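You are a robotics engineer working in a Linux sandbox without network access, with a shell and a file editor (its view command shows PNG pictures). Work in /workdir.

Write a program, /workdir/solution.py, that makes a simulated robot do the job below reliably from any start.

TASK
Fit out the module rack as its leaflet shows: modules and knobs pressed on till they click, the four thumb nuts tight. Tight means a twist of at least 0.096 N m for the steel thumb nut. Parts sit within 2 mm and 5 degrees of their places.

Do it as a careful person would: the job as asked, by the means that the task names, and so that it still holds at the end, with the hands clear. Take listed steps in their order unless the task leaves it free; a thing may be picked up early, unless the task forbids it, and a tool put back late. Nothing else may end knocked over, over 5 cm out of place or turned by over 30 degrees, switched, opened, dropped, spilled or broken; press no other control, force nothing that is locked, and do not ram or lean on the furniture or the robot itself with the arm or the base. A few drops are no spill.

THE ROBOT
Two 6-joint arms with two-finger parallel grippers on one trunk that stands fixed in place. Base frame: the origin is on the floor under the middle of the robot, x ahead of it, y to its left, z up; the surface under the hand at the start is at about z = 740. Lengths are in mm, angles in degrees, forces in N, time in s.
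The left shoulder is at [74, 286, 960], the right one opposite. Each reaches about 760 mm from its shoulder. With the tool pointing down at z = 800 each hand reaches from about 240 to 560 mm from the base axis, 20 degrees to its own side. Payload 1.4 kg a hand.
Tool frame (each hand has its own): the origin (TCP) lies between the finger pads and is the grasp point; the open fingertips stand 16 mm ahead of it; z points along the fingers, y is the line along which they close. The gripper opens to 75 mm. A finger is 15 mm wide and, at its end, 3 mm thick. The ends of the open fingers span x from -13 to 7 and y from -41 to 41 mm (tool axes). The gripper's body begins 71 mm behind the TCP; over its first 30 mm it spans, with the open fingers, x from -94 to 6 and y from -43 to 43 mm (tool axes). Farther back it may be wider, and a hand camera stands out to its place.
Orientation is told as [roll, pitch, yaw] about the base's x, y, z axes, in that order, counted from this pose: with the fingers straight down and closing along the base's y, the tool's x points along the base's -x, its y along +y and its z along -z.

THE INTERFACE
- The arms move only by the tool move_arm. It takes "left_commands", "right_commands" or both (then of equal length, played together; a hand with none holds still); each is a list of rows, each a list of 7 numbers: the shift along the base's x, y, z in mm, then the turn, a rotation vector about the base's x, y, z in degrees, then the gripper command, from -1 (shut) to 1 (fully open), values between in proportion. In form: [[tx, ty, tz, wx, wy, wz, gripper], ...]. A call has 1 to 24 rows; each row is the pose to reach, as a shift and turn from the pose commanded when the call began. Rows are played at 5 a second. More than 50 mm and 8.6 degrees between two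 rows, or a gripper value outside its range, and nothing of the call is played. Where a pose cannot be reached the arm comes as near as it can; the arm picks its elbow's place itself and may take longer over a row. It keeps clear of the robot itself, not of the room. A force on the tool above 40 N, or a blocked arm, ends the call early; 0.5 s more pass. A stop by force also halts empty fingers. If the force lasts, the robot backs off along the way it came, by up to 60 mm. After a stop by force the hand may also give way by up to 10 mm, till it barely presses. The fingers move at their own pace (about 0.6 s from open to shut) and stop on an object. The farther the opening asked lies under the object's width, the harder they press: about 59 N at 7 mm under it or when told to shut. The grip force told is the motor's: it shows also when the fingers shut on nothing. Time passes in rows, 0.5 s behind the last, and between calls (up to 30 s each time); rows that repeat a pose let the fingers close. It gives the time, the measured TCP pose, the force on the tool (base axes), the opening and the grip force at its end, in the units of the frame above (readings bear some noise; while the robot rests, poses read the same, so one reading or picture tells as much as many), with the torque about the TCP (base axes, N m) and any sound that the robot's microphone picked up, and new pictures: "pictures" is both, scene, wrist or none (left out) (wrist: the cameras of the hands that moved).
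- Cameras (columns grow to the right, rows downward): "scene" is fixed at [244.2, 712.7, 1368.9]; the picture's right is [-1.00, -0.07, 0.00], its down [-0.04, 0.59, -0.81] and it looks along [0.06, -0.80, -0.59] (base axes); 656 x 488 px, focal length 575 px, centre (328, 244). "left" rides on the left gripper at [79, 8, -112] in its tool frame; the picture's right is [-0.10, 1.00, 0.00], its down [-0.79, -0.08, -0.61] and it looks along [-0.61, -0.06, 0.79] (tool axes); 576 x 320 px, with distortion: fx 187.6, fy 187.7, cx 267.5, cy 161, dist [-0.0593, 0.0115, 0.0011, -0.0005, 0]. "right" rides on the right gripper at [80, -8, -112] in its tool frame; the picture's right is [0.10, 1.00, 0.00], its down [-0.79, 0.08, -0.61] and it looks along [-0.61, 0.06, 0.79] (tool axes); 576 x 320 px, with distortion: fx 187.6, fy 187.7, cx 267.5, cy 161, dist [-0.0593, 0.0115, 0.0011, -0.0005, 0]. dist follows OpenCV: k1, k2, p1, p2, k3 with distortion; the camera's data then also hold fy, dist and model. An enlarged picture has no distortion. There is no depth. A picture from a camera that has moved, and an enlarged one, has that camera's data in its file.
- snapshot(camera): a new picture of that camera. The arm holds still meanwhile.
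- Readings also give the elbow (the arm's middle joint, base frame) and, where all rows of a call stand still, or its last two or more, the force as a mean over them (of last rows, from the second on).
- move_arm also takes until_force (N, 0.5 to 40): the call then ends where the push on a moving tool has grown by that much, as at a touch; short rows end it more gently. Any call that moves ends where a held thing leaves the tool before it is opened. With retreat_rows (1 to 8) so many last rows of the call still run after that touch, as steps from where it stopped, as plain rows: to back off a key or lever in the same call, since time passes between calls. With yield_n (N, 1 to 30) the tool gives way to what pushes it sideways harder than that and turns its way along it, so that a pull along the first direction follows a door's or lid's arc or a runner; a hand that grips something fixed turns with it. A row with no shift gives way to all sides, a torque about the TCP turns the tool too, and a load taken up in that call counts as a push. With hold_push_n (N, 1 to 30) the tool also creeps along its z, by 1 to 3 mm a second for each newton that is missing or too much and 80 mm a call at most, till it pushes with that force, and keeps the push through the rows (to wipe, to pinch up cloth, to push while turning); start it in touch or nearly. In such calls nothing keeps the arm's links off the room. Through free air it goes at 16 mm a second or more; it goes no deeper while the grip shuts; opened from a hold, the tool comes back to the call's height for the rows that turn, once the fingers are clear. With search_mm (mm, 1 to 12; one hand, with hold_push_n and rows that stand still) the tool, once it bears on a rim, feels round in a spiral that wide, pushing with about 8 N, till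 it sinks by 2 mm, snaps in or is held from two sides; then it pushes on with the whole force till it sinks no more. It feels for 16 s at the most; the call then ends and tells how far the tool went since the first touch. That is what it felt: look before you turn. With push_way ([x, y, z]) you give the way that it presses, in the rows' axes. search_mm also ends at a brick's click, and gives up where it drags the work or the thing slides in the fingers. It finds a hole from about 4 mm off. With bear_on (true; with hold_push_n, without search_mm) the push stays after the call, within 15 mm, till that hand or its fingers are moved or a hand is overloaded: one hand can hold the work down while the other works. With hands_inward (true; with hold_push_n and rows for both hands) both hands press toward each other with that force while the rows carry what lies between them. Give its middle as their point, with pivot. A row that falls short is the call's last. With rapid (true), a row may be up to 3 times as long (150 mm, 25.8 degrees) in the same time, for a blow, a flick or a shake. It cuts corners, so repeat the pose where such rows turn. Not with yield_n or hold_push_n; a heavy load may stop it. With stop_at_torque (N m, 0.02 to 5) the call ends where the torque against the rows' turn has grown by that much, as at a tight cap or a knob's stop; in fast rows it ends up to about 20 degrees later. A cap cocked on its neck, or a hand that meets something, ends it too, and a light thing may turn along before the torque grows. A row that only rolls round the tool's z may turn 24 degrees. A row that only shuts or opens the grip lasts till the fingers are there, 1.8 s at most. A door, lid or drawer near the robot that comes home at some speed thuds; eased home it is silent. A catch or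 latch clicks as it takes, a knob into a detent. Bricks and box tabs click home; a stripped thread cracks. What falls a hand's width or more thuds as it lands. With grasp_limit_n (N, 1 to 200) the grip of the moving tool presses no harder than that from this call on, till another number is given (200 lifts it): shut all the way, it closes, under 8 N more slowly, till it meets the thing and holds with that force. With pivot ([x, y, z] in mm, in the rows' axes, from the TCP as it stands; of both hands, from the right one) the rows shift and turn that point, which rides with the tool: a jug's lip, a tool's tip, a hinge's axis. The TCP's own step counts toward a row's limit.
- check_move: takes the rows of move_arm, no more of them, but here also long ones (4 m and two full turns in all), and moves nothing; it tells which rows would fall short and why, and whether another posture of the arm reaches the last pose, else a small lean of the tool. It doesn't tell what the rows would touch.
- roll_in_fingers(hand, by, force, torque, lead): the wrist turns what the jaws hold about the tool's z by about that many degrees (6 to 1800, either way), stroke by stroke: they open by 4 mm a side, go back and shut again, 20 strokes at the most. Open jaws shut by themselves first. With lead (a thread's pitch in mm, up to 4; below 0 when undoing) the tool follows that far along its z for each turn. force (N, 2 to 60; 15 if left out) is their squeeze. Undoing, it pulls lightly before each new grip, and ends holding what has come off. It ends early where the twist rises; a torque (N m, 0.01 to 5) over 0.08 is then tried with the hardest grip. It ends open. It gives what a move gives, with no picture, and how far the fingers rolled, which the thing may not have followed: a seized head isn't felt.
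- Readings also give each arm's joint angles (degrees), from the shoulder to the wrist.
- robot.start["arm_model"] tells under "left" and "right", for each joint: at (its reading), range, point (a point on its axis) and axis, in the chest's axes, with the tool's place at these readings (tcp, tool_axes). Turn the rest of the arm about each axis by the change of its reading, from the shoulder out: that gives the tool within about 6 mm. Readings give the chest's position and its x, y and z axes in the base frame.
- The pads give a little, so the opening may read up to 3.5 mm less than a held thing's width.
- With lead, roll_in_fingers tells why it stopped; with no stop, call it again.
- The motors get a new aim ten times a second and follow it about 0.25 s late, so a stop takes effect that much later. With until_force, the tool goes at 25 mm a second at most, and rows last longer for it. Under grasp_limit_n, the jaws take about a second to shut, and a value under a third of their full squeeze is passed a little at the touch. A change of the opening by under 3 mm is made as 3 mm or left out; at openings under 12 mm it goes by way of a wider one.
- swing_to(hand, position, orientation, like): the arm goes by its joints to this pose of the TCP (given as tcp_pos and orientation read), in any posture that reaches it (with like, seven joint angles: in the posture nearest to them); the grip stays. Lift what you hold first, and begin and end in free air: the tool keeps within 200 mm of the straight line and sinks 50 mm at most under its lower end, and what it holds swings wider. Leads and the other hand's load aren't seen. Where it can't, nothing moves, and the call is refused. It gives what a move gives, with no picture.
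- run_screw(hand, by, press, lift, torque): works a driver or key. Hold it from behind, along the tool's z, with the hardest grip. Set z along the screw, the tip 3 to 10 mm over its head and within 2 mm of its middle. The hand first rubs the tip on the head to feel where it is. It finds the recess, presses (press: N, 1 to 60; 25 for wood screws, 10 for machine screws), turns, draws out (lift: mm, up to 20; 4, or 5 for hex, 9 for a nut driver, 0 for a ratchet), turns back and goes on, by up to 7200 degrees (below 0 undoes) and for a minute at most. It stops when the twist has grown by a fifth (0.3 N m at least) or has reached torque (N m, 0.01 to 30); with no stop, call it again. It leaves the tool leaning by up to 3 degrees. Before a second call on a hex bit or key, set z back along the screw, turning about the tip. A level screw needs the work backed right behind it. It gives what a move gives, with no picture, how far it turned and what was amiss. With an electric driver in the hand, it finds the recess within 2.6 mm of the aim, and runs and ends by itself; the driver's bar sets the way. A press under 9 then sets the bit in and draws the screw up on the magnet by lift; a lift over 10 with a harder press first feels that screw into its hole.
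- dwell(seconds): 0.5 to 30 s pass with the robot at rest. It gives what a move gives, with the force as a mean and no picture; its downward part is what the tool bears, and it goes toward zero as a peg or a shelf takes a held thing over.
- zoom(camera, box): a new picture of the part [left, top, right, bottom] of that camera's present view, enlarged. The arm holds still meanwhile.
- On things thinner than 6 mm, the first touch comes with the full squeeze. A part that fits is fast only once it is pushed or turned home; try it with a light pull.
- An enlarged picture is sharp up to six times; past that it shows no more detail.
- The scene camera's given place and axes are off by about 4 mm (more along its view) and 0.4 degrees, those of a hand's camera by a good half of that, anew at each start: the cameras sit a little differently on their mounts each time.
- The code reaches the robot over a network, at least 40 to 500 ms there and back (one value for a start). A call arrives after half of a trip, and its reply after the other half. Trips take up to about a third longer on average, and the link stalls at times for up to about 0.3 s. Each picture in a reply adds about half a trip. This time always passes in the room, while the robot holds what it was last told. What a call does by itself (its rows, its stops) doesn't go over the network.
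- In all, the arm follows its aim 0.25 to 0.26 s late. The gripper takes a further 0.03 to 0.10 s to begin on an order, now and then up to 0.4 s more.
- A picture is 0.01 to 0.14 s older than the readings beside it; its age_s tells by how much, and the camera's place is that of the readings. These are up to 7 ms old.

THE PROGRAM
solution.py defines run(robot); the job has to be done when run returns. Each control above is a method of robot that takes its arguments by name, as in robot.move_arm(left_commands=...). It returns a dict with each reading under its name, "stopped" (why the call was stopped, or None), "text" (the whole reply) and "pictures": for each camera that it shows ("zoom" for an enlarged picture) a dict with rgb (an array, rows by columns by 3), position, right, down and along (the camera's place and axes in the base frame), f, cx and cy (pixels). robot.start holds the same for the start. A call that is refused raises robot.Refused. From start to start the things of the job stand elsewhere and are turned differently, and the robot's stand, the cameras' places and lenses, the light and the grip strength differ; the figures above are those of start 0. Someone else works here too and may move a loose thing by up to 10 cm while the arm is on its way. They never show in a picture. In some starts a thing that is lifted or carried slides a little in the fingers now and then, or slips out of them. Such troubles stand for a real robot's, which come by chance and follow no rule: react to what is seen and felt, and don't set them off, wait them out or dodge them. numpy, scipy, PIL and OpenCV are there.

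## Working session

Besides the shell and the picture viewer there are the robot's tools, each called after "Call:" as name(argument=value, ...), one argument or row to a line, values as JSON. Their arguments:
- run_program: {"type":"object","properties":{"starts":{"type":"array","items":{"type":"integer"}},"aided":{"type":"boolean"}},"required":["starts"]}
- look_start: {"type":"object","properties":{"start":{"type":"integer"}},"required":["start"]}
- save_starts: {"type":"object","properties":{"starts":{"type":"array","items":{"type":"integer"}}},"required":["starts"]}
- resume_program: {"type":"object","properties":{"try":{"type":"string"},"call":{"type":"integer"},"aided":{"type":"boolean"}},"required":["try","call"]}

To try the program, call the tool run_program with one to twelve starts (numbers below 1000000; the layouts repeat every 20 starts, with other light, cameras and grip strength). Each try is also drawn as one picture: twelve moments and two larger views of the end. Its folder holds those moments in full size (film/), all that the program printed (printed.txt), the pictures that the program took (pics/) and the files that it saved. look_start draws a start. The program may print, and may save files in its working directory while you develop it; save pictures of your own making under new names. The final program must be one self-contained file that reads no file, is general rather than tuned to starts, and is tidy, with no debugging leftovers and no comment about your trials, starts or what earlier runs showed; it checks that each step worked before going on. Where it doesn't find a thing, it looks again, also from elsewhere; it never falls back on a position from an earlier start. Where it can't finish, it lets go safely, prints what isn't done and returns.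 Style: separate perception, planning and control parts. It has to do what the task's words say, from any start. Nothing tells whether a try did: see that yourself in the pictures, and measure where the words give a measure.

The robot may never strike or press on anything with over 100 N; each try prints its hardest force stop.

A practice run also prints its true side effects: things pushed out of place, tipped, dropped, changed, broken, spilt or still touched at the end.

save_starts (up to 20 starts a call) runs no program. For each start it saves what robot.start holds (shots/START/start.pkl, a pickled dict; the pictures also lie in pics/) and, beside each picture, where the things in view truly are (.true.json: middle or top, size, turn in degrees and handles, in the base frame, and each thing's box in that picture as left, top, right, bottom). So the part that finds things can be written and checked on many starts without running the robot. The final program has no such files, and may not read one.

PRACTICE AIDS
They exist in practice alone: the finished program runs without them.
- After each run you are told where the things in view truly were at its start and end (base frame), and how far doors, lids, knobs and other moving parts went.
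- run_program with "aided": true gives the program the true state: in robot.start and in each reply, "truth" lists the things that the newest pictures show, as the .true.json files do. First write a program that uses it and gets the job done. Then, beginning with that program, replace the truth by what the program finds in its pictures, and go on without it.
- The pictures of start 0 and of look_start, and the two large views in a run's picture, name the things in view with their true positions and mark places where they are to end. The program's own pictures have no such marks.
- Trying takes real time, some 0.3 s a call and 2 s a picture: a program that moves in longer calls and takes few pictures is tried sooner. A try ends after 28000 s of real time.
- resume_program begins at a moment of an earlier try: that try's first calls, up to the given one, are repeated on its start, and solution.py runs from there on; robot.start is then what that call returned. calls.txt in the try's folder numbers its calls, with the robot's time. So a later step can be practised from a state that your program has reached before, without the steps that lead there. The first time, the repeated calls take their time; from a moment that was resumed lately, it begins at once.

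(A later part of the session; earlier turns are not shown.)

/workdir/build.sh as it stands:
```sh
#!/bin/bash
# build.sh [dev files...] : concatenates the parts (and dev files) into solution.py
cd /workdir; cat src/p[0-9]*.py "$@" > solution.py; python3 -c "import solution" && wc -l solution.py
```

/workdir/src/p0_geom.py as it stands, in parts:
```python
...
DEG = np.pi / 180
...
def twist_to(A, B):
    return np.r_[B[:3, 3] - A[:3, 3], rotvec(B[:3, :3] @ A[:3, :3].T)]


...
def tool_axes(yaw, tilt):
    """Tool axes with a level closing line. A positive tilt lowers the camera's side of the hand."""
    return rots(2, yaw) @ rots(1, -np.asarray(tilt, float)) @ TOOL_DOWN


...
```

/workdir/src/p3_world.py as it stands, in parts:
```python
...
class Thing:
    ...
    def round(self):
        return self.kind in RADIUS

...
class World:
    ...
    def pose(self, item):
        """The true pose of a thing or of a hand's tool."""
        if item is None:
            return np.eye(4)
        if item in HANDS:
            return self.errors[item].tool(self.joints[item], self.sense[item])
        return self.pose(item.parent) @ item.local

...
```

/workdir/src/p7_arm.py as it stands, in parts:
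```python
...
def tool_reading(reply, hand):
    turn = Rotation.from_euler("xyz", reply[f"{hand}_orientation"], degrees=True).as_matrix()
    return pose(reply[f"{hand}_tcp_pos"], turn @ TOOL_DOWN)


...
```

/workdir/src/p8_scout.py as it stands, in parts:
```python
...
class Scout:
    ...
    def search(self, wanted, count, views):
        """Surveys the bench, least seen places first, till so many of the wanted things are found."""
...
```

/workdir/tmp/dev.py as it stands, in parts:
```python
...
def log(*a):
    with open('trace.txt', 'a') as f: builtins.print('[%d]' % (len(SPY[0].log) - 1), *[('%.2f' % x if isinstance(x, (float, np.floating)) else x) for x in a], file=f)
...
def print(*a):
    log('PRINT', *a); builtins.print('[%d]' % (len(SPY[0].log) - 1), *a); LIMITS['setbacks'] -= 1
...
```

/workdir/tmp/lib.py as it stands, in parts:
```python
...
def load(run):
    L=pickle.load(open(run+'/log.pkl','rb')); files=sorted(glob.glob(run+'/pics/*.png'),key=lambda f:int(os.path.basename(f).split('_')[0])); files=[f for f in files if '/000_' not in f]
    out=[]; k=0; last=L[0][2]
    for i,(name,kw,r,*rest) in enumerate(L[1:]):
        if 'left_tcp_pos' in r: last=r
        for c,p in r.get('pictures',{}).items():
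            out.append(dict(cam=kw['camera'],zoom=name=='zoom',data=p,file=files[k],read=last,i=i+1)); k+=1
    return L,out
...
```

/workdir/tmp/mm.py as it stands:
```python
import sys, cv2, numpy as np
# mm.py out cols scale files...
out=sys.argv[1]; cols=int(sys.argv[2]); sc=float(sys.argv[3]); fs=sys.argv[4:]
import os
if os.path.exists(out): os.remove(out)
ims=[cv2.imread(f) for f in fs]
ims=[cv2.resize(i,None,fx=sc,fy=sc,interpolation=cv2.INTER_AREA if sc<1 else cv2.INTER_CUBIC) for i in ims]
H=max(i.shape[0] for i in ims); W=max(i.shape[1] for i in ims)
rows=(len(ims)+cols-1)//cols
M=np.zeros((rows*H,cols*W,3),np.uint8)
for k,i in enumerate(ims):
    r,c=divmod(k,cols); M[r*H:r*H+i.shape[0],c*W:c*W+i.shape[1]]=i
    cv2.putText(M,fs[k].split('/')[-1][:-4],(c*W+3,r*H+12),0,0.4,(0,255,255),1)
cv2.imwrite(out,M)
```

```bash
cd /workdir; r=runs/028_start133; python3 tmp/mm.py tmp/a.png 2 1 $r/o1034.jpg $r/o1036.jpg $r/o1038.jpg $r/o1044.jpg $r/o1047.jpg $r/o1051.jpg; cat src/p2_view.py
```

```text
# ======================================================================================================
# Perception: pictures and edges
# ======================================================================================================

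# Hue and its spread in degrees, and the least saturation, of the coloured materials in white light.
HUES = {"red": (1, 9, 0.40), "blue": (216, 20, 0.30), "yellow": (48, 6.5, 0.50), "green": (122, 24, 0.25),
        "brown": (16, 14, 0.20), "wood": (33, 8, 0.25)}
PIXEL_MIDDLE = 0.5


def material_odds(rgb):
    """How well each white-balanced colour suits each material, from 0 to 1; the materials are the last axis."""
    flat = np.ascontiguousarray(rgb, np.float32).reshape(1, -1, 3)
    hue, saturation, value = cv2.cvtColor(np.maximum(flat, 0), cv2.COLOR_RGB2HSV)[0].T
    chroma = saturation * value
    vividness = chroma / np.minimum(value + 6, 140)             # glare adds white to a colour
    gloom = np.clip(0.9 - value / 45, 0, 0.5)                   # in deep shade any colour is possible
    odds = np.ones((len(hue), len(MATERIALS)), np.float32)
    for name, (middle, spread, least) in HUES.items():
        off = (hue - middle + 180) % 360 - 180
        odds[:, MATERIAL[name]] = np.maximum(np.exp(-0.5 * off ** 2 / (spread ** 2 + (120 / (chroma + 2)) ** 2))
                                             * np.clip(0.5 + (vividness - least) / 0.3, 0, 1), gloom)
    plain = np.clip(0.5 + (0.27 - chroma / (value + 20)) / 0.25, 0, 1)
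    odds[:, MATERIAL["grey"]] = plain
    odds[:, MATERIAL["dark"]] = np.maximum(plain, np.clip(1.5 - value / 40, 0, 1)) * np.clip(2 - value / 90, 0.2, 1)
    return odds.reshape(rgb.shape[:-1] + (len(MATERIALS),))


def white_of(rgb):
    """The colour cast of a picture that shows much of the grey board: its commonest near-neutral colour."""
    colours = cv2.blur(np.asarray(rgb, np.float32), (5, 5))[::4, ::4].reshape(-1, 3)
    colours = colours[(colours.min(1) > 45) & (colours.max(1) < 235)]
    colours /= colours.mean(1, keepdims=True)
    white = np.array([1.04, 1.0, 0.96])
    for width in np.geomspace(0.07, 0.025, 12):
        weight = np.exp(-0.5 * ((colours - white) ** 2).sum(1) / width ** 2)
        white = (weight @ colours + white) / (weight.sum() + 1)
    return white


def camera_pose(data):
    U, _, V = np.linalg.svd(np.array([data["right"], data["down"], data["along"]], float).T)
    return pose(data["position"], U @ V)


def edge_contrast(step, brightness):
    contrast = step / (6 + 0.12 * brightness)
    return contrast ** 2 / (1 + contrast ** 2)


class Picture:
    """A picture free of distortion and colour cast, and the pose T of its camera (x right, y down, z along)."""

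    def __init__(self, data, white):
        self.f, self.centre = float(data["f"]), np.array([data["cx"], data["cy"]], float) - PIXEL_MIDDLE
        image = np.asarray(data["rgb"])
        if data.get("dist") is not None:
            K = np.array([[self.f, 0, self.centre[0]], [0, self.f, self.centre[1]], [0, 0, 1]])
            lens = K.copy()
            lens[1, 1] = data.get("fy", self.f)
            image = cv2.undistort(image, lens, np.asarray(data["dist"], float), None, K)
        self.image = (image / white).astype(np.float32)
        self.T = camera_pose(data)
        self.hand = None                # the gripper's shape and pose when the picture was taken

    @property
    def size(self):
        return np.array(self.image.shape[1::-1])

    @property
    def eye(self):
        return self.T[:3, 3]

    def around(self, point, radius, grain=0.0):
        """The part that shows a ball round a point, shrunk till a pixel spans grain mm; None if it is out of view."""
        pixel, depth = self.project(point)
        if depth < 40:
            return None
        half = 12 + 1.3 * radius * self.f / depth
        low, high = np.maximum(pixel - half, 0).astype(int), np.minimum(pixel + half, self.size).astype(int)
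        scale = min(1.0, depth / (self.f * grain + 1e-9))
        if (scale * (high - low)).min() < 14:
            return None
        part = copy.copy(self)
        part.image = cv2.resize(self.image[low[1]:high[1], low[0]:high[0]], None, fx=scale, fy=scale,
                                interpolation=cv2.INTER_AREA)
        part.f, part.centre = self.f * scale, (self.centre - low + PIXEL_MIDDLE) * scale - PIXEL_MIDDLE
        return part

    def project(self, points):
        """Pixels and depths of points."""
        local = (points - self.eye) @ self.T[:3, :3]
        return self.centre + self.f * local[..., :2] / np.maximum(local[..., 2:], 1e-3), local[..., 2]

    def rays(self, pixels):
        pixels = np.asarray(pixels, float)
        flat = (pixels - self.centre) / self.f
        return unit(np.concatenate([flat, np.ones(pixels.shape[:-1] + (1,))], -1) @ self.T[:3, :3].T)

    def on_level(self, pixels, z):
        rays = self.rays(pixels)
        return self.eye + rays * ((z - self.eye[2]) / np.minimum(rays[..., 2:], -1e-3))

    def holds(self, pixels, margin=0.0):
        return ((pixels >= margin) & (pixels <= self.size - 1 - margin)).all(-1)

    def at(self, pixels, image=None):
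        pixels = np.asarray(pixels, np.float32)
        return cv2.remap(self.image if image is None else image, pixels[..., 0], pixels[..., 1], cv2.INTER_LINEAR,
                         borderMode=cv2.BORDER_REPLICATE)


def cast(origin, rays, solids):
    """Traces unit rays through (shape, pose) pairs: distance, pair's number, solid's number and material."""
    distance = np.full(len(rays), np.inf)
    owner, part, material = np.full(len(rays), -1), np.full(len(rays), -1), np.zeros(len(rays), int)
    for k, (shape, T) in enumerate(solids):
        to_middle = carry(T, shape.middle) - origin
        gap = to_middle @ to_middle - shape.radius ** 2
        near = np.flatnonzero(rays @ to_middle > np.sqrt(gap)) if gap > 0 else np.arange(len(rays))
        if len(near):
            t, solid = shape.hits((origin - T[:3, 3]) @ T[:3, :3], rays[near] @ T[:3, :3])
            closer = t < distance[near]
            near, solid = near[closer], solid[closer]
            distance[near], owner[near], part[near], material[near] = t[closer], k, solid, shape.materials[solid]
    return distance, owner, part, material


class Edges:
    """Points on those edges of some solids that a picture should show, and where it does show them."""

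    CHOICES = 3

    def __init__(self, picture, solids, wanted, pitch=9.0):
        self.picture = picture
        eye, found = picture.eye, []
        for k in wanted:
            shape, T = solids[k]
            span = max(np.linalg.norm(carry(T, shape.middle) - eye), 0.8 * shape.radius)
            spacing = np.clip(pitch * span / picture.f, shape.radius / 40, shape.radius / 5)
            points, tangents, steps = shape.edge_points(carry(inverse(T), eye), spacing)
            found.append((carry(T, points), tangents @ T[:3, :3].T, points + steps, np.full(len(points), k)))
        points, tangents, local, owner = (np.concatenate(column) for column in zip(*found))
        pixels, depth = picture.project(points)
        along = picture.project(points + 0.1 * tangents)[0] - pixels
        keep = picture.holds(pixels, 6) & (depth > 30) & (np.linalg.norm(along, axis=1) * depth > 0.02 * picture.f)
        points, local, owner, pixels, along = points[keep], local[keep], owner[keep], pixels[keep], unit(along[keep])
        normal = np.c_[-along[:, 1], along[:, 0]]
        probes = pixels + np.array([0, -2, 2, -5, 5])[:, None, None] * normal
        distance, hit, part, material = (a.reshape(5, -1) for a in
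                                         cast(eye, picture.rays(probes.reshape(-1, 2)), solids))
        range_ = np.linalg.norm(points - eye, axis=1)
        shown = (distance[0] > range_ - 0.4) & ~((distance[3:] < range_ - 12) & (hit[3:] != owner)).any(0)
        outline = np.abs(np.minimum(distance[1], 5e3) - np.minimum(distance[2], 5e3)) > 4 + 12 * range_ / picture.f
        crease = (material[1] == material[2]) & ~outline & (hit[1] == hit[2])
        shown &= ~(crease & (part[1] != part[2]))
        self.local, self.owner, self.normal, self.range = local[shown], owner[shown], normal[shown], range_[shown]
        self.round = np.array([not shape.corners for shape, _ in solids])[self.owner]
        self.trust = np.where(material[1] == material[2], np.where(crease, 0.3, 0.6), 1.0)[shown]
        self.before, self.after = material[1][shown], material[2][shown]
        self.darker_first = 1.0 * (self.before == MATERIAL["dark"]) - (self.after == MATERIAL["dark"])
        self.pixels = picture.project(self.points([T for _, T in solids]))[0]
        self.offset = self.strength = np.zeros((len(self.pixels), self.CHOICES))

    def points(self, poses):
        T = np.asarray(poses)[self.owner]
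        return np.einsum("nij,nj->ni", T[:, :3, :3], self.local) + T[:, :3, 3]

    def search(self, reach):
        """Finds the best steps in colour along each normal, judged by the materials that belong on both sides."""
        if len(self.pixels) == 0:
            return self
        widest = int(np.ceil(np.max(reach)))
        across = np.arange(-widest - 4, widest + 5)
        line = self.pixels[:, None] + across[None, :, None] * self.normal[:, None]
        tangent = np.c_[self.normal[:, 1], -self.normal[:, 0]][:, None]
        profile = sum(self.picture.at(line + k * tangent) for k in (-1.5, -0.5, 0.5, 1.5)) / 4
        width, rows = profile.shape[1] - 6, np.arange(len(line))
        one, two, three = (profile[:, 3 + k:3 + k + width] - profile[:, 3 - k:3 - k + width] for k in (1, 2, 3))
        step = np.linalg.norm(0.55 * one + 0.35 * two + 0.1 * three, axis=2)
        near, far = (profile[:, :width] + profile[:, 1:width + 1]) / 2, (profile[:, 5:-1] + profile[:, 6:]) / 2
        suits = ((0.1 + 0.9 * material_odds(near)[rows, :, self.before])
                 * (0.1 + 0.9 * material_odds(far)[rows, :, self.after]))
        suits *= np.where((far - near).sum(2) * self.darker_first[:, None] < 0, 0.3, 1.0)
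        score = (suits * edge_contrast(step, (near + far).mean(2)))[:, 1:-1]
        left, middle, right = step[:, :-2], step[:, 1:-1], step[:, 2:]
        score *= ((middle > left) & (middle >= right) & self.picture.holds(line[:, 4:-4], 2)
                  & (np.abs(across[4:-4]) <= np.reshape(reach, (-1, 1))))
        exact = across[4:-4] + 0.5 * (left - right) / np.minimum(left - 2 * middle + right, -1e-6)
        best = np.argsort(-score, axis=1)[:, :self.CHOICES]
        self.strength = np.take_along_axis(score, best, 1)
        self.offset = np.where(self.strength > 0, np.take_along_axis(exact, best, 1), 0.0)
        return self

    def compare(self, poses, sigma):
        """For each point: its miss of its likeliest edge in pixels, the weight of that match, and the rate at
        which a twist of its solid moves it across the edge."""
        picture, points = self.picture, self.points(poses)
        pixels, depth = picture.project(points)
        slant = -((pixels - picture.centre) * self.normal).sum(1) / picture.f
        rate = (np.c_[self.normal, slant] * (picture.f / np.maximum(depth, 1))[:, None]) @ picture.T[:3, :3].T
        miss = self.offset - ((pixels - self.pixels) * self.normal).sum(1, keepdims=True)
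        odds = self.strength * np.exp(-0.5 * (miss / np.reshape(sigma, (-1, 1))) ** 2)
        total = odds.sum(1)
        frames = np.asarray(poses)[self.owner, :3]
        turning, spin = np.cross(points - frames[..., 3], rate), frames[..., 2] * self.round[:, None]
        turning -= spin * (turning * spin).sum(1, keepdims=True)        # a round thing looks the same however it is spun
        return (odds * miss).sum(1) / (total + 1e-9), total / (total + 0.12), np.c_[rate, turning]

    def noise(self):
        """The error of a point in pixels. Those of one solid err together, so many count for no more than a few."""
        counts = np.bincount(self.owner, self.trust)[self.owner]
        return np.hypot(0.35, 0.12 * self.picture.f / self.range) * np.sqrt((1 + counts / 25) / self.trust)
```

View /workdir/tmp/a.png

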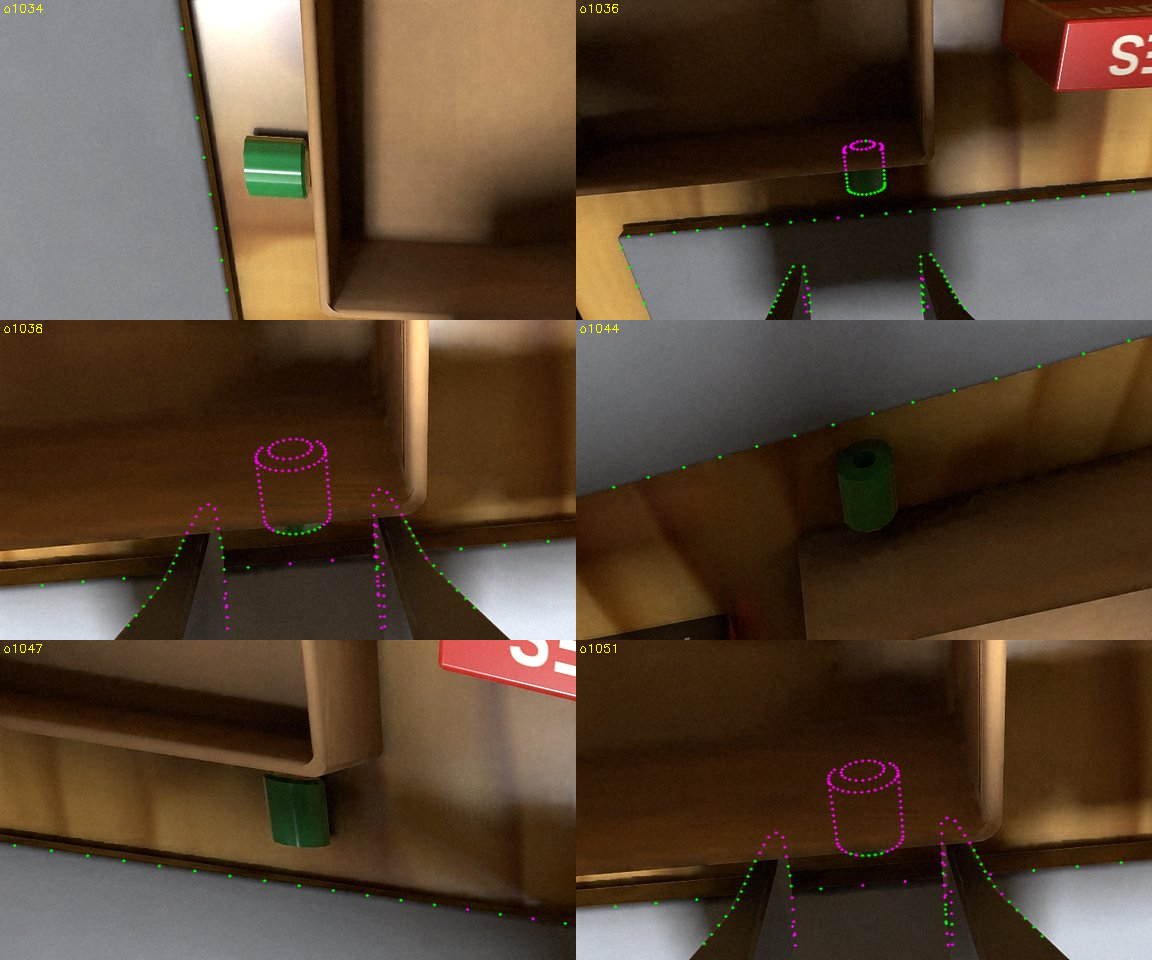

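```bash
cd /workdir; awk -F'[][]' '$2>=893 && $2<=908' runs/028_start120/trace.txt | cut -c1-220; python3 - <<'E'
import pickle,numpy as np
L=pickle.load(open('runs/028_start120/log.pkl','rb'))
for i in range(897,905):
    n,kw,r,*_=L[i]
    if n=='move_arm': print(i,np.round(kw['left_commands'][-1],1),len(kw['left_commands']),r['left_tcp_pos'],r['left_orientation'],r['left_joint angles'])
E
echo; awk -F'[][]' '$2>=236 && $2<=300' runs/028_start112/trace.txt | grep -v "verdict" | cut -c1-200
```

```text
[893]     ! {'heard': 'snap'}
[893]    press (14, 0.0) [-0.8 -0.2  0.6  0.1  0.3 -0. ] gap [-0.9 -0.2  0.6] F[-5.1 -1.9  0. ] Mz 0.0 op 14.8
[894]    fingers F[-0.4  0.3  0.3] Mz 0.0 op 23.8 moved [ 0.1  0.1 -0.1]
[894]  MOUNTED yellow small knob True 2222.20
[895]    go [-0.3 -0.1 -2.3 -0.1  0.1 -0. ]
[896]     see r f736 cam [ 0.1 -0.  -0.4 -0.1 -0.  -0. ] rm0.83 bm0.80 ym0.70 gm0.83 rsk0.80 bsk0.77 ysk0.69
[896]    height 0.13
[896] FIT small yellow True 2224.70 cpu 2.49
[897]  PLAN green small knob via cost 19.5/10.5 left w16/24 yaw-14 tilt-20 roll15 -> [-118.  130.    2.] a20 yaw-95 tilt51 roll0 cpu 1
[897]  SNATCH green small knob 10.48 left cost 1.74 w16/28 yaw-4 tilt-25 roll3
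[901]     see l f544 cam [-0.3  0.  -0.1  0.   0.1  0.1] B0.72 gsk0.59
[902]     ! {'left hand out of reach, approached as far as the arm can': "row 5 (row 5: the arm would meet the robot's body; short by 11.0 mm and 0.0 degrees)"}
[902] PRINT Setback: the left arm stopped: row 5 (row 5: the arm would meet the robot's body; short by 11.0 mm and 0.0 degrees).
[904]  PLAN green small knob via cost 20.5/11.0 left w16/24 yaw2 tilt-12 roll15 -> [-138.   29.    2.] a20 yaw-95 tilt55 roll0 cpu 1
[904]  SNATCH green small knob 10.99 left cost 1.71 w16/28 yaw-4 tilt-26 roll2
[906]     see l f544 cam [-0.1 -0.2 -0.  -0.   0.1  0. ] B0.65 gsk0.57
[907]     ! {'left hand out of reach, approached as far as the arm can': "row 5 (row 5: the arm would meet the robot's body; short by 7.0 mm and 0.0 degrees)"}
[907] PRINT Setback: the left arm stopped: row 5 (row 5: the arm would meet the robot's body; short by 7.0 mm and 0.0 degrees).

[236]    go [ 1.5 -0.5  0.2 -0.1  0.1 -0.3]
[237]    dip [-0.8  0.9 -0.1 -0.  -0.1  0.2] F[-0.1 -0.6  1.8] Mz 0.0 op 20.6
[238]    fingers F[0.3 0.3 3.3] Mz 0.0 op 7.6 moved [0.1 0.5 0.1]
[239]     see r f358 cam [ 1.2  0.  -0.7  0.  -0.1  0.1] B0.86 gm0.82 tn0.78 gsk0.75 held [-0.6  0.1 -0.7 -0.   0.4  0.1]
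[241]     see r f358 cam [-0.3 -0.1 -0.8 -0.   0.2  0.1] B0.85 gm0.84 held [-0.1 -0.  -0.1  0.  -0.1  0. ]
[241]  PICKED green module [-0.   0.1 -1.2 -0.   0.6  0.1] 533.10
[245]     see r f357 cam [ 0.9  0.5 -0.1 -0.  -0.3  0.1] R0.74 B0.84 rm0.83 bm0.82 ym0.85 gm0.79 tn0.84 tn0.78 rlk0.79 rsk0.65 held [-0.   0.   0.1  0.2 -0.4 -0.1]
[246]    go [ 2.6  0.4  0.   0.1 -1.2  0.3]
[247]     see r f358 cam [ 0.3 -0.3  0.1  0.1  0.   0.1] R0.76 B0.85 ym0.77 gm0.80 tn0.82 rlk0.80 rsk0.86 held [-0.1 -0.   0.2  0.1 -0.1  0. ]
[248]    dip [ 2.9  0.5  1.7 -0.1 -0.9  0. ] F[ 0.8 -1.   1.7] Mz 0.08 op 7.4
[249]    fingers F[-0.3 -0.4  1.1] Mz 0.06 op 25.4 moved [-0.9  1.8  0.7]
[250]  SET green module 553.20
[253]     see r f345 cam [-0.6 -0.1  0.2 -0.1  0.1  0. ] R0.56 B0.60 rm0.81 bm0.86 ym0.85 tn0.68 tn0.60 rlk0.60 blk0.81 rsk0.81 ysk0.85
[253]  examined green module [-168.5  -72.7   36.2] a0 0.95
[253]  PLAN green module final cost 2.8/0.0 right w26/39 yaw31 tilt15 roll-0 -> [  0. -63.  13.] a0 yaw-0 tilt15 roll-0 cpu 0
[255]     see r f352 cam [ 0.1  0.5 -0.1 -0.1  0.   0. ] R0.68 B0.86 gm0.81 tn0.77 tn0.80 rlk0.81 blk0.85 rsk0.87 ysk0.77
[256]    go [-0.7  0.6 -0.1  0.2 -0.3  0.3]
[257]     see r f352 cam [-0.1  0.1  0.5  0.  -0.  -0.1] R0.68 B0.87 gm0.81 tn0.76 tn0.82 rlk0.81 blk0.85 rsk0.87 ysk0.77
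[258]    dip [ 0.5  0.2  0.1  0.1 -0.  -0.3] F[0.3 0.7 2. ] Mz 0.02 op 38.5
[259]    fingers F[-0.1  0.2  2.7] Mz 0.0 op 25.6 moved [ 0.1 -0.2 -0.1]
[260]     see r f354 cam [ 0.4 -0.6  0.1  0.   0.  -0.1] R0.70 B0.87 gm0.81 tn0.80 tn0.78 tn0.84 rlk0.80 blk0.83 rsk0.88 ysk0.79 held [-0.3  0.3 -1.  -0.3 -0.2 -0.1]
[262]     see r f354 cam [-0.5  0.3  0.  -0.1 -0.   0.1] R0.74 B0.84 rm0.85 bm0.81 gm0.81 tn0.77 tn0.83 rlk0.81 blk0.83 rsk0.85 ysk0.75 gsk0.82 held [-0.1  0.1  0.  -0.1 -0.1 -0. ]
[262]  PICKED green module [ 0.2  0.4 -1.1 -0.4 -0.2 -0.1] 576.20
[263]     ! {'stopped': 'stopped in row 6 (right hand): the held thing left the tool; the commanded pose is now the measured one'}
[263] PRINT Setback: the right arm stopped: stopped in row 6 (right hand): the held thing left the tool; the commanded pose is now the measured one.
[266]     see r f350 cam [-0.4 -0.4 -0.3 -0.  -0.  -0. ] R0.68 B0.86 tn0.09 rlk0.83 rsk0.68 ysk0.57
[266] SEARCHED 4 582.60 cpu 1.27
[268]     see r f352 cam [-0.3  0.4 -0.   0.  -0.1  0.1] R0.81 B0.81 rm0.81 bm0.83 ym0.84 tn0.27 rlk0.67 blk0.85 rsk0.43 ysk0.47
[268]  examined green module [-156.2   23.2   23.1] a82 0.84
[268]  PLAN green module via cost 16.4/4.9 right w8/21 yaw9 tilt30 roll-0 -> [-170. -126.   -0.] a0 yaw-96 tilt-52 roll0 cpu 0
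[270]     see r f352 cam [ 0.2  0.6  0.5 -0.1  0.2  0. ] R0.73 B0.84 rm0.61 ym0.75 gm0.74 tn0.82 rlk0.82 blk0.85 ysk0.73 gsk0.78
[271]    go [ 0.  -1.  -0.2 -0.  -0.3 -0.3]
[272]     see r f356 cam [-0.   0.1  0.3  0.   0.   0. ] R0.73 B0.80 rm0.68 ym0.81 gm0.78 tn0.80 rlk0.80 blk0.85 ysk0.73 gsk0.74
[273]    dip [-0.3  0.9 -1.4  0.   0.2  0.1] F[0.2 1.5 2.3] Mz 0.03 op 21.0
[274]    fingers F[1.  0.1 1.7] Mz 0.04 op 7.6 moved [ 0.1 -0.2 -0. ]
[275]     see r f358 cam [-0.   0.1 -0.2 -0.1  0.   0. ] R0.74 B0.79 gm0.80 tn0.86 rlk0.76 blk0.84 ysk0.70 gsk0.77 held [-0.7 -0.  -0.5  0.   0.4  0.1]
[276]     ! {'stopped': 'stopped in row 9 (right hand): the held thing left the tool; the commanded pose is now the measured one'}
[276] PRINT Setback: the right arm stopped: stopped in row 9 (right hand): the held thing left the tool; the commanded pose is now the measured one.
[279]     see r f350 cam [ 1.4 -0.3  1.  -0.1  0.3  0. ] R0.81 B0.86 tn0.82 tn0.19 rlk0.76 blk0.85 rsk0.00 ysk0.69 gsk0.85
[279] SEARCHED 4 605.60 cpu 1.75
[281]     see r f351 cam [-1.5 -0.3 -0.  -0.  -0.2 -0. ] R0.75 B0.85 rm0.79 bm0.80 ym0.80 tn0.81 tn0.10 rlk0.78 blk0.86 rsk0.10 ysk0.83
[286]     see l f353 cam [ 1.1 -0.3 -0.2 -0.2  0.1 -0. ] R0.66 B0.85 rm0.77 bm0.75 ym0.77 tn0.16 rlk0.79 rsk0.13 ysk0.73
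[288]     see l f348 cam [-0.4 -0.2  0.1  0.   0.1  0.2] R0.64 B0.85 rm0.74 bm0.76 ym0.74 tn0.81 tn0.39 rlk0.76 blk0.83 rsk0.02 ysk0.70
[288]  examined green module REFUTED [-125.6   24.    22.3]
[290]     see l f684 cam [-0.5 -0.3 -0.2 -0.   0.1 -0. ] R0.63
[292]     see l f662 cam [ 0.6 -0.4  0.2 -0.   0.1  0.2] R0.83 tn0.03
[292]  examined red small knob REFUTED [-107.9   45.     9. ]
[294]     see l f350 cam [-0.   0.5  0.4 -0.   0.1 -0.1] R0.70 B0.82 rm0.84 bm0.59 tn0.73 tn0.29 rlk0.75 blk0.70 ysk0.37
[296]     see l f350 cam [-0.8 -0.4  0.2  0.1  0.1  0. ] R0.56 B0.86 tn0.68 tn0.23 rlk0.70 blk0.78 ysk0.67 gsk0.82
[298]     see l f350 cam [-0.6 -0.   0.  -0.  -0.1  0. ] R0.71 B0.85 rm0.77 bm0.81 ym0.71 tn0.30 tn0.81 glk0.80 bsk0.81
[300]     see l f350 cam [ 0.5  0.1  0.   0.1  0.1 -0. ] R0.86 B0.85 tn0.82Traceback (most recent call last):
  File "<stdin>", line 5, in <module>
KeyError: 'left_commands'
```

```bash
cd /workdir; awk -F'[][]' '$2>=112 && $2<=175' runs/028_start130/trace.txt | cut -c1-200; echo ...;  awk -F'[][]' '$2>=335 && $2<=356' runs/028_start130/trace.txt | grep -v "verdict"| cut -c1-200
```

```text
[112]    dip [  1.2  -0.6 -14.4   0.1   0.   -0.2] gap [ 1.2 -0.5 37.6] F[ 0.3  0.2 -0.4] Mz 0.07 op 25.3
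[113]    go [ 0.7 -0.1  3.4  0.1 -0.1  0.1]
[114]    press (4.0,) [-0.4 -0.5 -2.4 -0.1  0.4  0.1] gap [-1.  -0.7  1.5] F[-0.3 -1.1  1. ] Mz -0.05 op 25.3
[115]     ! {'heard': 'snap'}
[115]    press (21, 0.0) [ 0.8  0.1 -0.2  0.1  0.   0.1] gap [ 0.8  0.2 -0.2] F[-7.2 -6.2 -4.9] Mz 0.1 op 25.6
[116]    fingers F[-1.7 -1.  -1.5] Mz 0.07 op 34.6 moved [2.4 1.1 1.4]
[116]  MOUNTED red module True 311.10
[117]    go [ 4.7  4.  10.   1.1 -1.5  0.1]
[118]     see r f350 cam [ 0.7 -0.1 -0.6  0.1 -0.  -0.1] R0.80 rm0.80 bm0.76
[118]    height 0.10
[118] FIT module red True 313.50 cpu 2.33
[118]  PLAN blue module final cost 8.6/1.4 left w26/39 yaw-1 tilt37 roll0 -> [ 0. 21. 13.] a0 yaw-1 tilt37 roll-0 cpu 0
[123]     see l f350 cam [-0.7 -1.3  0.4  0.  -0.1  0.1] R0.81 B0.84 rm0.73 bm0.81 gm0.82 tn0.79
[124]    go [ 0.3  0.6 -2.3  0.1  0.   0.2]
[125]     see l f352 cam [-0.1  0.  -0.2 -0.   0.1 -0. ] R0.81 B0.84 rm0.79 bm0.80 gm0.81 tn0.75
[126]    go [-2.7  1.  -3.8  0.3  0.8  0. ]
[127]    dip [ 1.  -0.2 -0.2  0.1  0.  -0.2] F[ 0.6 -0.4  2.6] Mz 0.05 op 38.4
[128]    fingers F[-1.1 -0.2  2.1] Mz 0.03 op 25.6 moved [-0.1  0.1 -0.4]
[129]     see l f354 cam [-0.3 -0.1  0.1  0.1  0.  -0.1] R0.72 B0.84 rm0.76 bm0.76 gm0.83 tn0.69 held [-0.8  0.2  0.8 -0.3 -0.3 -0. ]
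[131]     see l f354 cam [ 0.2 -0.2 -0.6  0.1  0.1 -0.1] R0.85 B0.84 rm0.79 bm0.76 held [ 0.   0.1  0.1 -0.   0.1 -0. ]
[131]  PICKED blue module [-0.4  0.2 -0.1 -0.4 -0.3 -0. ] 342.90
[134]     see l f350 cam [-1.2 -0.1  0.4 -0.2 -0.1  0. ] R0.74 B0.85 rm0.78 bm0.61 ym0.77 held [ 0.7  0.4  2.9 -0.2 -1.   0.4]
[135]    go [-0.5 -1.   1.5  0.1 -0.2 -0.2]
[136]     see l f351 cam [-0.7  0.4 -0.1  0.   0.1 -0. ] R0.75 B0.85 rm0.81 bm0.76 ym0.78 held [-0.6 -0.   0.5  0.1 -1.1  0. ]
[136] PRINT Setback: the left arm does not reach that pose.
[137]     see l f354 cam [ 0.  0. -0. -0.  0. -0.] R0.82 B0.85 rm0.79 bm0.76 ym0.79 held [-0.1  0.1  0.1 -0.  -0.2  0. ]
[137]  PLAN blue module via cost 3.3/1.4 left w26/39 yaw-1 tilt37 roll0 -> [ 24. 163.  -0.] a0 yaw-14 tilt35 roll-1 cpu 0
[139]     see l f350 cam [ 0.3 -0.5  0.1  0.2  0.  -0. ] R0.75 B0.85 rm0.80 bm0.37 held [ 0.4 -0.   0.9 -0.6  0.  -0.4]
[139]     find_held 0.75 [ 3.2 -1.1 -3.2 -1.4 -3.4 -0.7]
[139]     see l f350 cam [ 0. -0.  0.  0.  0.  0.] R0.78 B0.85 rm0.80 bm0.79 held [-0.8  0.  -0.1  0.  -0.  -0. ]
[140]    go [ 0.4  1.  -0.2 -0.1 -0.4  0. ]
[141]     see l f354 cam [ 0.  -0.2  0.2 -0.1  0.   0.1] R0.81 B0.85 rm0.74 bm0.80 gm0.86 held [ 0.2  0.1  0.2 -0.   0.3  0.1]
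[142]    dip [ 0.7  0.8 -0.3 -0.1 -0.3  0.1] F[ 0.  -1.   2.3] Mz -0.02 op 25.3
[143]    fingers F[0.9 0.  0.7] Mz 0.0 op 43.5 moved [ 3.3 -1.2  1.5]
[144]  SET blue module 369.80
[146]     see l f345 cam [ 0.6 -0.6 -0.5  0.   0.  -0.1] R0.77 B0.67 rm0.79 ym0.63 gm0.83 tn0.71
[146]     verdict [ 29. 162.  37.] 25 n1 blue module a0 0.75 0.37
[146]  examined blue module [ 24.8 163.4  36.2] a0 0.90
[146]  PLAN blue module final cost 8.0/0.7 left w26/39 yaw-14 tilt37 roll0 -> [ 0. 21. 13.] a0 yaw-1 tilt37 roll0 cpu 0
[148]     see l f350 cam [-0.1 -0.2  0.7  0.  -0.1  0.1] R0.81 B0.85 rm0.76 bm0.81 gm0.87
[149]    go [-0.5  1.2  1.4  0.  -0.   0. ]
[150]     see l f351 cam [ 0.1  0.  -0.  -0.  -0.   0. ] R0.78 B0.85 rm0.77 bm0.80 gm0.84 tn0.72
[151]    go [ 0.9 -0.3 -0.3  0.  -0.   0. ]
[152]    dip [-1.4 -0.3 -0.3  0.1  0.3 -0.1] F[ 0.3 -0.2  1.3] Mz -0.03 op 38.4
[153]    fingers F[3.  0.9 3.6] Mz 0.0 op 25.3 moved [ 0.1 -0.2 -0.7]
[154]     see l f355 cam [-0.1  0.3 -0.1  0.1  0.  -0. ] R0.77 B0.85 rm0.76 bm0.75 gm0.80 tn0.65 held [-1.   0.5  1.1 -0.3 -0.5  0.3]
[156]     see l f355 cam [-0.  -0.3 -0.5  0.1  0.1  0. ] R0.85 B0.85 rm0.79 bm0.79 held [ 0.   0.1  0.1 -0.1  0.1 -0. ]
[156]  PICKED blue module [-2.5  0.6  1.2 -0.4 -0.5  0.3] 389.20
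[158]     ! {'stopped': 'stopped in row 9 (left hand): the held thing left the tool; the commanded pose is now the measured one', 'heard': 'thud'}
[158] PRINT Setback: the left arm stopped: stopped in row 9 (left hand): the held thing left the tool; the commanded pose is now the measured one.
[161]     see l f350 cam [-1.4 -0.  -0.   0.1  0.1  0.1] R0.69 B0.87 gm0.31 tn0.59 tn0.83 tn0.39 rlk0.77 blk0.85 ylk0.85 rsk0.06 bsk0.72 ysk0.83
[161]     verdict [-89. 198.  30.] 35 n1 blue module a88 0.45 0.03
[161] SEARCHED 4 399.10 cpu 1.11
[163]     see l f349 cam [-0.2 -0.9  0.3  0.   0.1 -0. ] R0.77 B0.85 rm0.73 gm0.42 tn0.28 blk0.76 ylk0.80 rsk0.00
[163]     verdict [-72. 197.  21.] 25 n1 blue module a82 0.25 0.01
[165]     see l f348 cam [-0.2 -2.3 -0.1 -0.   0.2 -0. ] B0.84 gm0.47 tn0.23 rsk0.11 gsk0.80
[165]     verdict [-72. 197.  21.] 25 n2 blue module a87 0.36 0.02
[168]     see l f352 cam [ 0.8 -0.5  1.5  0.4 -0.1 -0.1] R0.74 B0.85 gm0.32 tn0.83 tn0.19 rlk0.84 blk0.69 rsk0.01
[168]     verdict [-72. 197.  21.] 25 n3 blue module a82 0.35 0.02
[168]  examined blue module REFUTED [-72.2 196.9  21. ]
[170]     see l f711 cam [-1.4  0.3  0.5  0.1 -0.   0. ] gm0.30 rlk0.84 blk0.75
[170]     verdict [-107.  181.    8.] 12 n1 red small knob a90 0.14 0.02
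[172]     see l f694 cam [-0.1 -0.8 -0.1 -0.1  0.   0. ] gm0.29 blk0.80
[172]     verdict [-107.  181.    8.] 12 n2 red small knob a90 0.18 0.01
[172]  examined red small knob REFUTED [-106.8  180.9    8.3]
[174]     see l f350 cam [-0.6 -0.2  0.1 -0.1  0.2  0. ] R0.70 B0.85 rm0.81 gm0.46 tn0.35 blk0.70 gsk0.68
...
[335]     see l f346 cam [-0.2 -0.5 -0.1 -0.  -0.   0.1] R0.67 B0.84 rm0.83 gm0.43 tn0.27 blk0.82
[337]     see l f347 cam [-1.  -0.  -0.1  0.1 -0.   0. ] R0.84 B0.85 gm0.44 tn0.83 tn0.80 tn0.18 rlk0.82 blk0.64 ylk0.82 bsk0.49
[337]  examined blue module REFUTED [-73.3 197.6  24.9]
[337] PRINT Setback: the blue module is not to be seen.
[339]     see l f350 cam [ 1.5  1.   0.1 -0.1 -0.2 -0.1] R0.46 B0.85 rm0.80 gm0.43 tn0.19 rlk0.83 blk0.72 gsk0.84
[339] SEARCHED 4 926.90 cpu 1.30
[341]     see l f350 cam [-0.4 -0.2  0.   0.   0.   0. ] R0.83 B0.85 rm0.81 gm0.49 tn0.82 tn0.23 rlk0.81 blk0.60 ylk0.85
[341]  examined blue module [-73.1 198.   29.1] a69 0.83
[341]  PLAN blue module via cost 19.3/3.1 left w8/21 yaw70 tilt-17 roll0 -> [-192.   11.   -1.] a0 yaw19 tilt52 roll0 cpu 0
[344]     see l f354 cam [ 0.3 -1.6  0.7  0.1  0.1 -0.1] R0.85 B0.85 bm0.70 gm0.44 tn0.20 rlk0.76 blk0.56 gsk0.83
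[345]    go [-2.9 -0.  -5.2 -0.   0.6  0.3]
[346]     see l f354 cam [-0.2 -0.6  0.2  0.1  0.  -0.1] R0.86 B0.85 bm0.70 gm0.38 tn0.22 blk0.33 gsk0.81
[347]    go [-0.6  1.1 -0.4  0.1  0.4  0.1]
[348]    dip [ 0.1  1.1 -0.3  0.  -0.2 -0.1] F[-0.2  0.2  1.3] Mz 0.04 op 21.1
[349]    fingers F[0.3 0.5 2. ] Mz -0.02 op 7.7 moved [-0.  -0.5 -0.2]
[350]     see l f354 cam [ 0.8 -3.3  0.1  0.6  0.2  0.3] B0.79 bm0.70 gm0.66 tn0.24 blk0.31 held [-0.  -0.2 -0.1  0.1 -0.2 -0.1]
[351]     ! {'stopped': 'stopped in row 10 (left hand): the held thing left the tool; the commanded pose is now the measured one'}
[351] PRINT Setback: the left arm stopped: stopped in row 10 (left hand): the held thing left the tool; the commanded pose is now the measured one.
[354]     see l f350 cam [ 0.2 -0.3  0.  -0.1  0.2 -0. ] R0.73 B0.84 gm0.44 tn0.24 rlk0.85 blk0.62 gsk0.58
[354] SEARCHED 4 959.30 cpu 1.39
[356]     see l f349 cam [ 1.2 -1.  -0.9  0.1 -0.2  0.2] R0.76 B0.84 rm0.82 gm0.51 tn0.23 rsk0.82
[356]  examined blue module [-37.5 181.   18.5] a89 0.80
[356]  PLAN blue module via cost 29.7/3.7 left w53/66 yaw12 tilt30 roll-1 -> [-148.  -79.   18.] a88 yaw-65 tilt30 roll-2 cpu 0
```

```bash
cd /workdir; python3 - <<'E'
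import glob,re
for f in sorted(glob.glob('runs/0[12]*_start*/trace.txt')):
    last=None; n=0; out=[]
    for l in open(f):
        if ' PLAN ' in l or 'SNATCH' in l: last=' '.join(l.split()[2:5])
        if 'PICKED' in l: n+=1
        if 'PRINT' in l and ('left the tool' in l or 'slipped' in l or 'shifted' in l): out.append((l.split()[0],n,last,'shift' if 'shifted' in l else 'out'))
    if out: print(f.split('/')[1],'picks',n,out)
print(len(glob.glob('runs/0[12]*_start*/trace.txt')))
E
awk -F'[][]' '$2>=1099' runs/028_start130/trace.txt | cut -c1-200; python3 - <<'E'
import pickle,numpy as np
L=pickle.load(open('/workdir/runs/028_start120/log.pkl','rb'))
for i in range(899,909):
    n,kw,r,*_=L[i]
    if n=='move_arm' and 'left_commands' in kw: print(i,np.round(kw['left_commands'][-1],1),len(kw['left_commands']),r['left_tcp_pos'],r['left_orientation'],r['left_joint angles'])
E
```

```text
024_start104 picks 21 [('[1110]', 18, 'blue small knob', 'shift')]
024_start109 picks 18 [('[147]', 2, 'yellow module final', 'out')]
024_start110 picks 20 [('[879]', 16, 'blue small knob', 'shift')]
024_start119 picks 17 [('[197]', 5, 'red module via', 'out'), ('[254]', 7, 'red module via', 'out')]
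028_start112 picks 9 [('[263]', 9, 'green module final', 'out'), ('[276]', 9, 'green module via', 'out')]
028_start130 picks 19 [('[158]', 3, 'blue module final', 'out'), ('[351]', 3, 'blue module via', 'out')]
50
[1099]  PLAN green large knob via cost 17.1/6.9 left w21/37 yaw-176 tilt-13 roll30 -> [-200. -220.    3.] a20 yaw-75 tilt55 roll0 cpu 0
[1099]  SNATCH green large knob 6.88 None
[1104]     see l f545 cam [ 1.5 -0.7  0.6 -0.2 -0.2 -0.1] B0.85 glk0.53
[1105]    go [1.3 3.2 0.7 0.7 0.3 0.3]
[1106]     see l f739 cam [ 0.2 -0.1  0.2 -0.   0.   0.1] B0.83 glk0.44
[1107]    go [ 0.3  1.3 -0.4  0.3  0.1 -0. ]
[1108]    dip [ 1.3  0.4  3.2 -0.3 -0.2  0.1] F[-0.2  3.2  3.4] Mz -0.04 op 36.8
[1109]    dip [ 1.2 -2.6  5.5 -0.9 -0.5  0.1] F[-2.   7.7  3. ] Mz -0.05 op 36.8
[1110]    dip [ 0.6 -2.2  6.  -0.7 -0.4  0.1] F[-1.1  2.5  3.8] Mz -0.06 op 36.8
[1111]    dip [-0.  -2.1  5.9 -0.4 -0.4 -0.1] F[-2.7  4.2  2.6] Mz 0.05 op 36.8
[1112]    fingers F[-3.   6.7  3.2] Mz 0.04 op 20.2 moved [-0.   0.1 -0.9]
[1113]     see l f740 cam [-1.5 -0.   0.1 -0.  -0.  -0.2] B0.84 glk0.19 held [0. 0. 0. 0. 0. 0.]
[1115]     see l f740 cam [ 0. -0. -0.  0.  0. -0.] glk0.33 held [ 0.9  0.   0.4  0.  -0.1 -0. ]
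[1115]     find_held 0.68 [ 1.6 -0.5 -0.6  0.  -0.1  0. ]
[1115]     see l f740 cam [ 0. -0. -0.  0.  0. -0.] glk0.73 held [-0.  -0.3  0.5 -0.   0.1  0.1]
[1115]  PICKED green large knob [ 2.3 -0.   4.1 -0.  -0.2  0.1] 2747.20
[1119]     see l f350 cam [ 0.4 -0.1  0.2 -0.1 -0.1 -0.1] B0.84 glk0.72 held [ 0.   0.  -0.1 -0.   0.5  0.1]
[1120]    go [-1.5  0.2  1.6 -0.2  0.2 -0. ]
[1121]     see l f739 cam [ 0.2  0.   0.3 -0.  -0.1 -0. ] B0.83 glk0.60 held [ 0.1 -0.   0.1  0.  -0.1 -0.1]
[1122]    dip [ 1.2 -0.9 -0.3 -0.2 -0.2  0.3] F[-3.3  4.2  2.1] Mz -0.01 op 20.2
[1123]    fingers F[-2.8  4.7  2.3] Mz 0.02 op 38.1 moved [0.5 0.  0.2]
[1124]  SET green large knob 2768.50
[1126]     see l f693 cam [-0.1  0.  -0.2  0.   0.1 -0.1] B0.85
[1126]     verdict [-198. -224.   11.] 12 n1 green large knob a1 0.73 0.13
[1126]  examined green large knob [-199.6 -219.7    8.4] a1 0.86
[1126]  PLAN green large knob final cost 2.9/0.9 right w21/37 yaw53 tilt22 roll-0 -> [-26. -63.  68.] a0 yaw29 tilt23 roll0 cpu 0
[1130]     see r f535 cam [-0.  -0.   0.1 -0.1  0.   0.1] B0.80 glk0.72
[1131]    go [ 0.4  0.7 -0.7  0.2 -0.1  0.3]
[1132]     see r f734 cam [-0.3 -0.1 -0.1 -0.   0.   0.1] B0.75 glk0.11
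[1132] PRINT Setback: the green large knob is not as it was last seen.
[1132] ABORT
[1132] END 2791.10 cpu 266.04
900 [  13.  -146.9 -215.3  -12.9   42.3  -43.9   -0.3] 15 [194.6, 266.1, 852.1] [2.0, 26.0, -3.8] [10.8, 15.9, 0.0, 128.8, 61.4, 88.9, 6.3]
902 [-23.3  -1.8 -63.3  -0.1  -0.4   0.3  -0.3] 11 [180.7, 265.6, 817.1] [2.2, 26.1, -3.7] [11.7, 20.0, 0.0, 134.3, 51.9, 88.7, 7.2]
903 [18.1  2.  37.3  0.2 -0.3 -0.3 -0.3] 9 [195.5, 264.2, 850.5] [2.2, 25.9, -3.4] [11.2, 16.3, 0.0, 128.6, 61.0, 88.8, 7.0]
905 [ 3.1 -0.1  2.9 -1.8  0.5  0.3 -0.3] 5 [197.7, 264.5, 852.1] [0.9, 25.9, -3.6] [10.2, 16.3, 0.0, 128.0, 61.5, 88.0, 6.0]
907 [-30.1  -1.1 -66.8   0.4   0.6   0.4  -0.3] 11 [181.2, 262.7, 813.7] [0.7, 26.3, -3.6] [11.2, 20.8, 0.0, 134.3, 51.1, 87.3, 6.9]
908 [19.1  2.  41.5  0.1 -0.9 -0.3 -0.3] 9 [196.1, 263.2, 850.1] [0.8, 26.7, -3.2] [10.4, 17.2, 0.0, 128.1, 61.3, 87.6, 6.4]
```

```bash
cd /workdir; cat > tmp/probe.py <<'E'

def run(robot):
    import re
    T0 = tool_reading(robot.start, 'left'); first = True
    for y, yaw in ((265, 0), (100, 0), (265, -60)):
      for tilt in (0, -15, -26, -40):
        out = []
        for z in (755, 770, 785, 800, 820, 845, 870):
            rows = []
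            xs = [270] + list(range(225, 133, -4))[:23]
            for x in xs:
                tw = twist_to(T0, pose((x, y, z), tool_axes(yaw * DEG, tilt * DEG)))
                rows.append([float(v) for v in (*tw[:3], *tw[3:] / DEG, -0.3)])
            r = robot.check_move(left_commands=rows)
            if first: print(r['text'][:700]); first = False
            m = re.search(r'row (\d+)[^;]*?: ([^;]*)', r['text'])
            out.append(f"{z}:{xs[int(m.group(1)) - 1] if m else None}{'' if m and 'body' in m.group(2) else '?'}")
        print(y, yaw, tilt, *out)
E
./build.sh tmp/probe.py
```

```text
2759 solution.py
```

Call:
run_program(
  starts=[120],
)

```text
start 120: the program ran to its end; ended at 33 s after 84 calls; force stops 0; side effects: none; picture: runs/029_start120/film.png
truly, at the start (base frame, mm): red module middle [383.0, -289.0, 770.0], turned -109.0 degrees; large red knob middle [284.0, -206.0, 758.0], turned -75.0 degrees; small red knob middle [214.0, 119.0, 758.0], turned 132.0 degrees; steel thumb nut middle [256.0, 156.0, 756.0], turned -63.0 degrees; blue module middle [421.0, 140.0, 786.0], turned -90.0 degrees; large blue knob middle [297.0, 147.0, 758.0], turned 65.0 degrees; small blue knob middle [283.0, -324.0, 758.0], turned 140.0 degrees; steel thumb nut middle [253.0, 78.0, 756.0], turned -112.0 degrees; yellow module middle [421.0, -200.0, 786.0], turned -90.0 degrees; large yellow knob middle [288.0, -104.0, 758.0], turned 164.0 degrees; small yellow knob middle [291.0, -27.0, 758.0], turned -56.0 degrees; steel thumb nut middle [235.0, -85.0, 756.0], turned -152.0 degrees; green module middle [454.0, 242.0, 770.0], turned -28.0 degrees; large green knob middle [282.0, -271.0, 758.0], turned 132.0 degrees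; small green knob middle [170.0, 267.0, 748.0], turned 85.0 degrees; steel thumb nut middle [226.0, -209.0, 756.0], turned 110.0 degrees
truly, at the end (base frame, mm): red module middle [383.0, -289.0, 770.0], turned -109.0 degrees; large red knob middle [284.0, -206.0, 758.0], turned -75.0 degrees; small red knob middle [214.0, 119.0, 758.0], turned 132.0 degrees; steel thumb nut middle [256.0, 156.0, 756.0], turned -63.0 degrees; blue module middle [421.0, 140.0, 786.0], turned -90.0 degrees; large blue knob middle [297.0, 147.0, 758.0], turned 65.0 degrees; small blue knob middle [283.0, -324.0, 758.0], turned 140.0 degrees; steel thumb nut middle [253.0, 78.0, 756.0], turned -112.0 degrees; yellow module middle [421.0, -200.0, 786.0], turned -90.0 degrees; large yellow knob middle [288.0, -104.0, 758.0], turned 164.0 degrees; small yellow knob middle [291.0, -27.0, 758.0], turned -56.0 degrees; steel thumb nut middle [235.0, -85.0, 756.0], turned -152.0 degrees; green module middle [454.0, 242.0, 770.0], turned -28.0 degrees; large green knob middle [282.0, -271.0, 758.0], turned 132.0 degrees; small green knob middle [170.0, 267.0, 748.0], turned 85.0 degrees; steel thumb nut middle [226.0, -209.0, 756.0], turned 110.0 degrees
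left hand would fall short: row 8, 9, 10, 11, 12, 13, 14, 15, 16, 17, 18, 19, 20, 21, 22, 23, 24 (row 8: the arm would meet the robot's body; short by 4.0 mm and 0.0 degrees; no clear posture reaches the last pose from here)
265 0 0 755:201 770:197 785:189 800:205 820:217 845:217 870:213
265 0 -15 755:157 770:161 785:177 800:181 820:185 845:185 870:181
265 0 -26 755:149 770:153 785:161 800:169 820:173 845:173 870:173
265 0 -40 755:137 770:149 785:161 800:173 820:173 845:173 870:169
100 0 0 755:165 770:165 785:165 800:165 820:165 845:165 870:165
100 0 -15 755:157 770:161 785:165 800:169 820:169 845:169 870:169
100 0 -26 755:149 770:153 785:161 800:169 820:173 845:173 870:169
100 0 -40 755:137 770:149 785:161 800:173 820:173 845:173 870:169
265 -60 0 755:217 770:217 785:217 800:217 820:209 845:201 870:197
265 -60 -15 755:209 770:209 785:209 800:209 820:205 845:201 870:201
265 -60 -26 755:205 770:205 785:205 800:205 820:201 845:201 870:201
265 -60 -40 755:197 770:197 785:197 800:201 820:201 845:201 870:197
```

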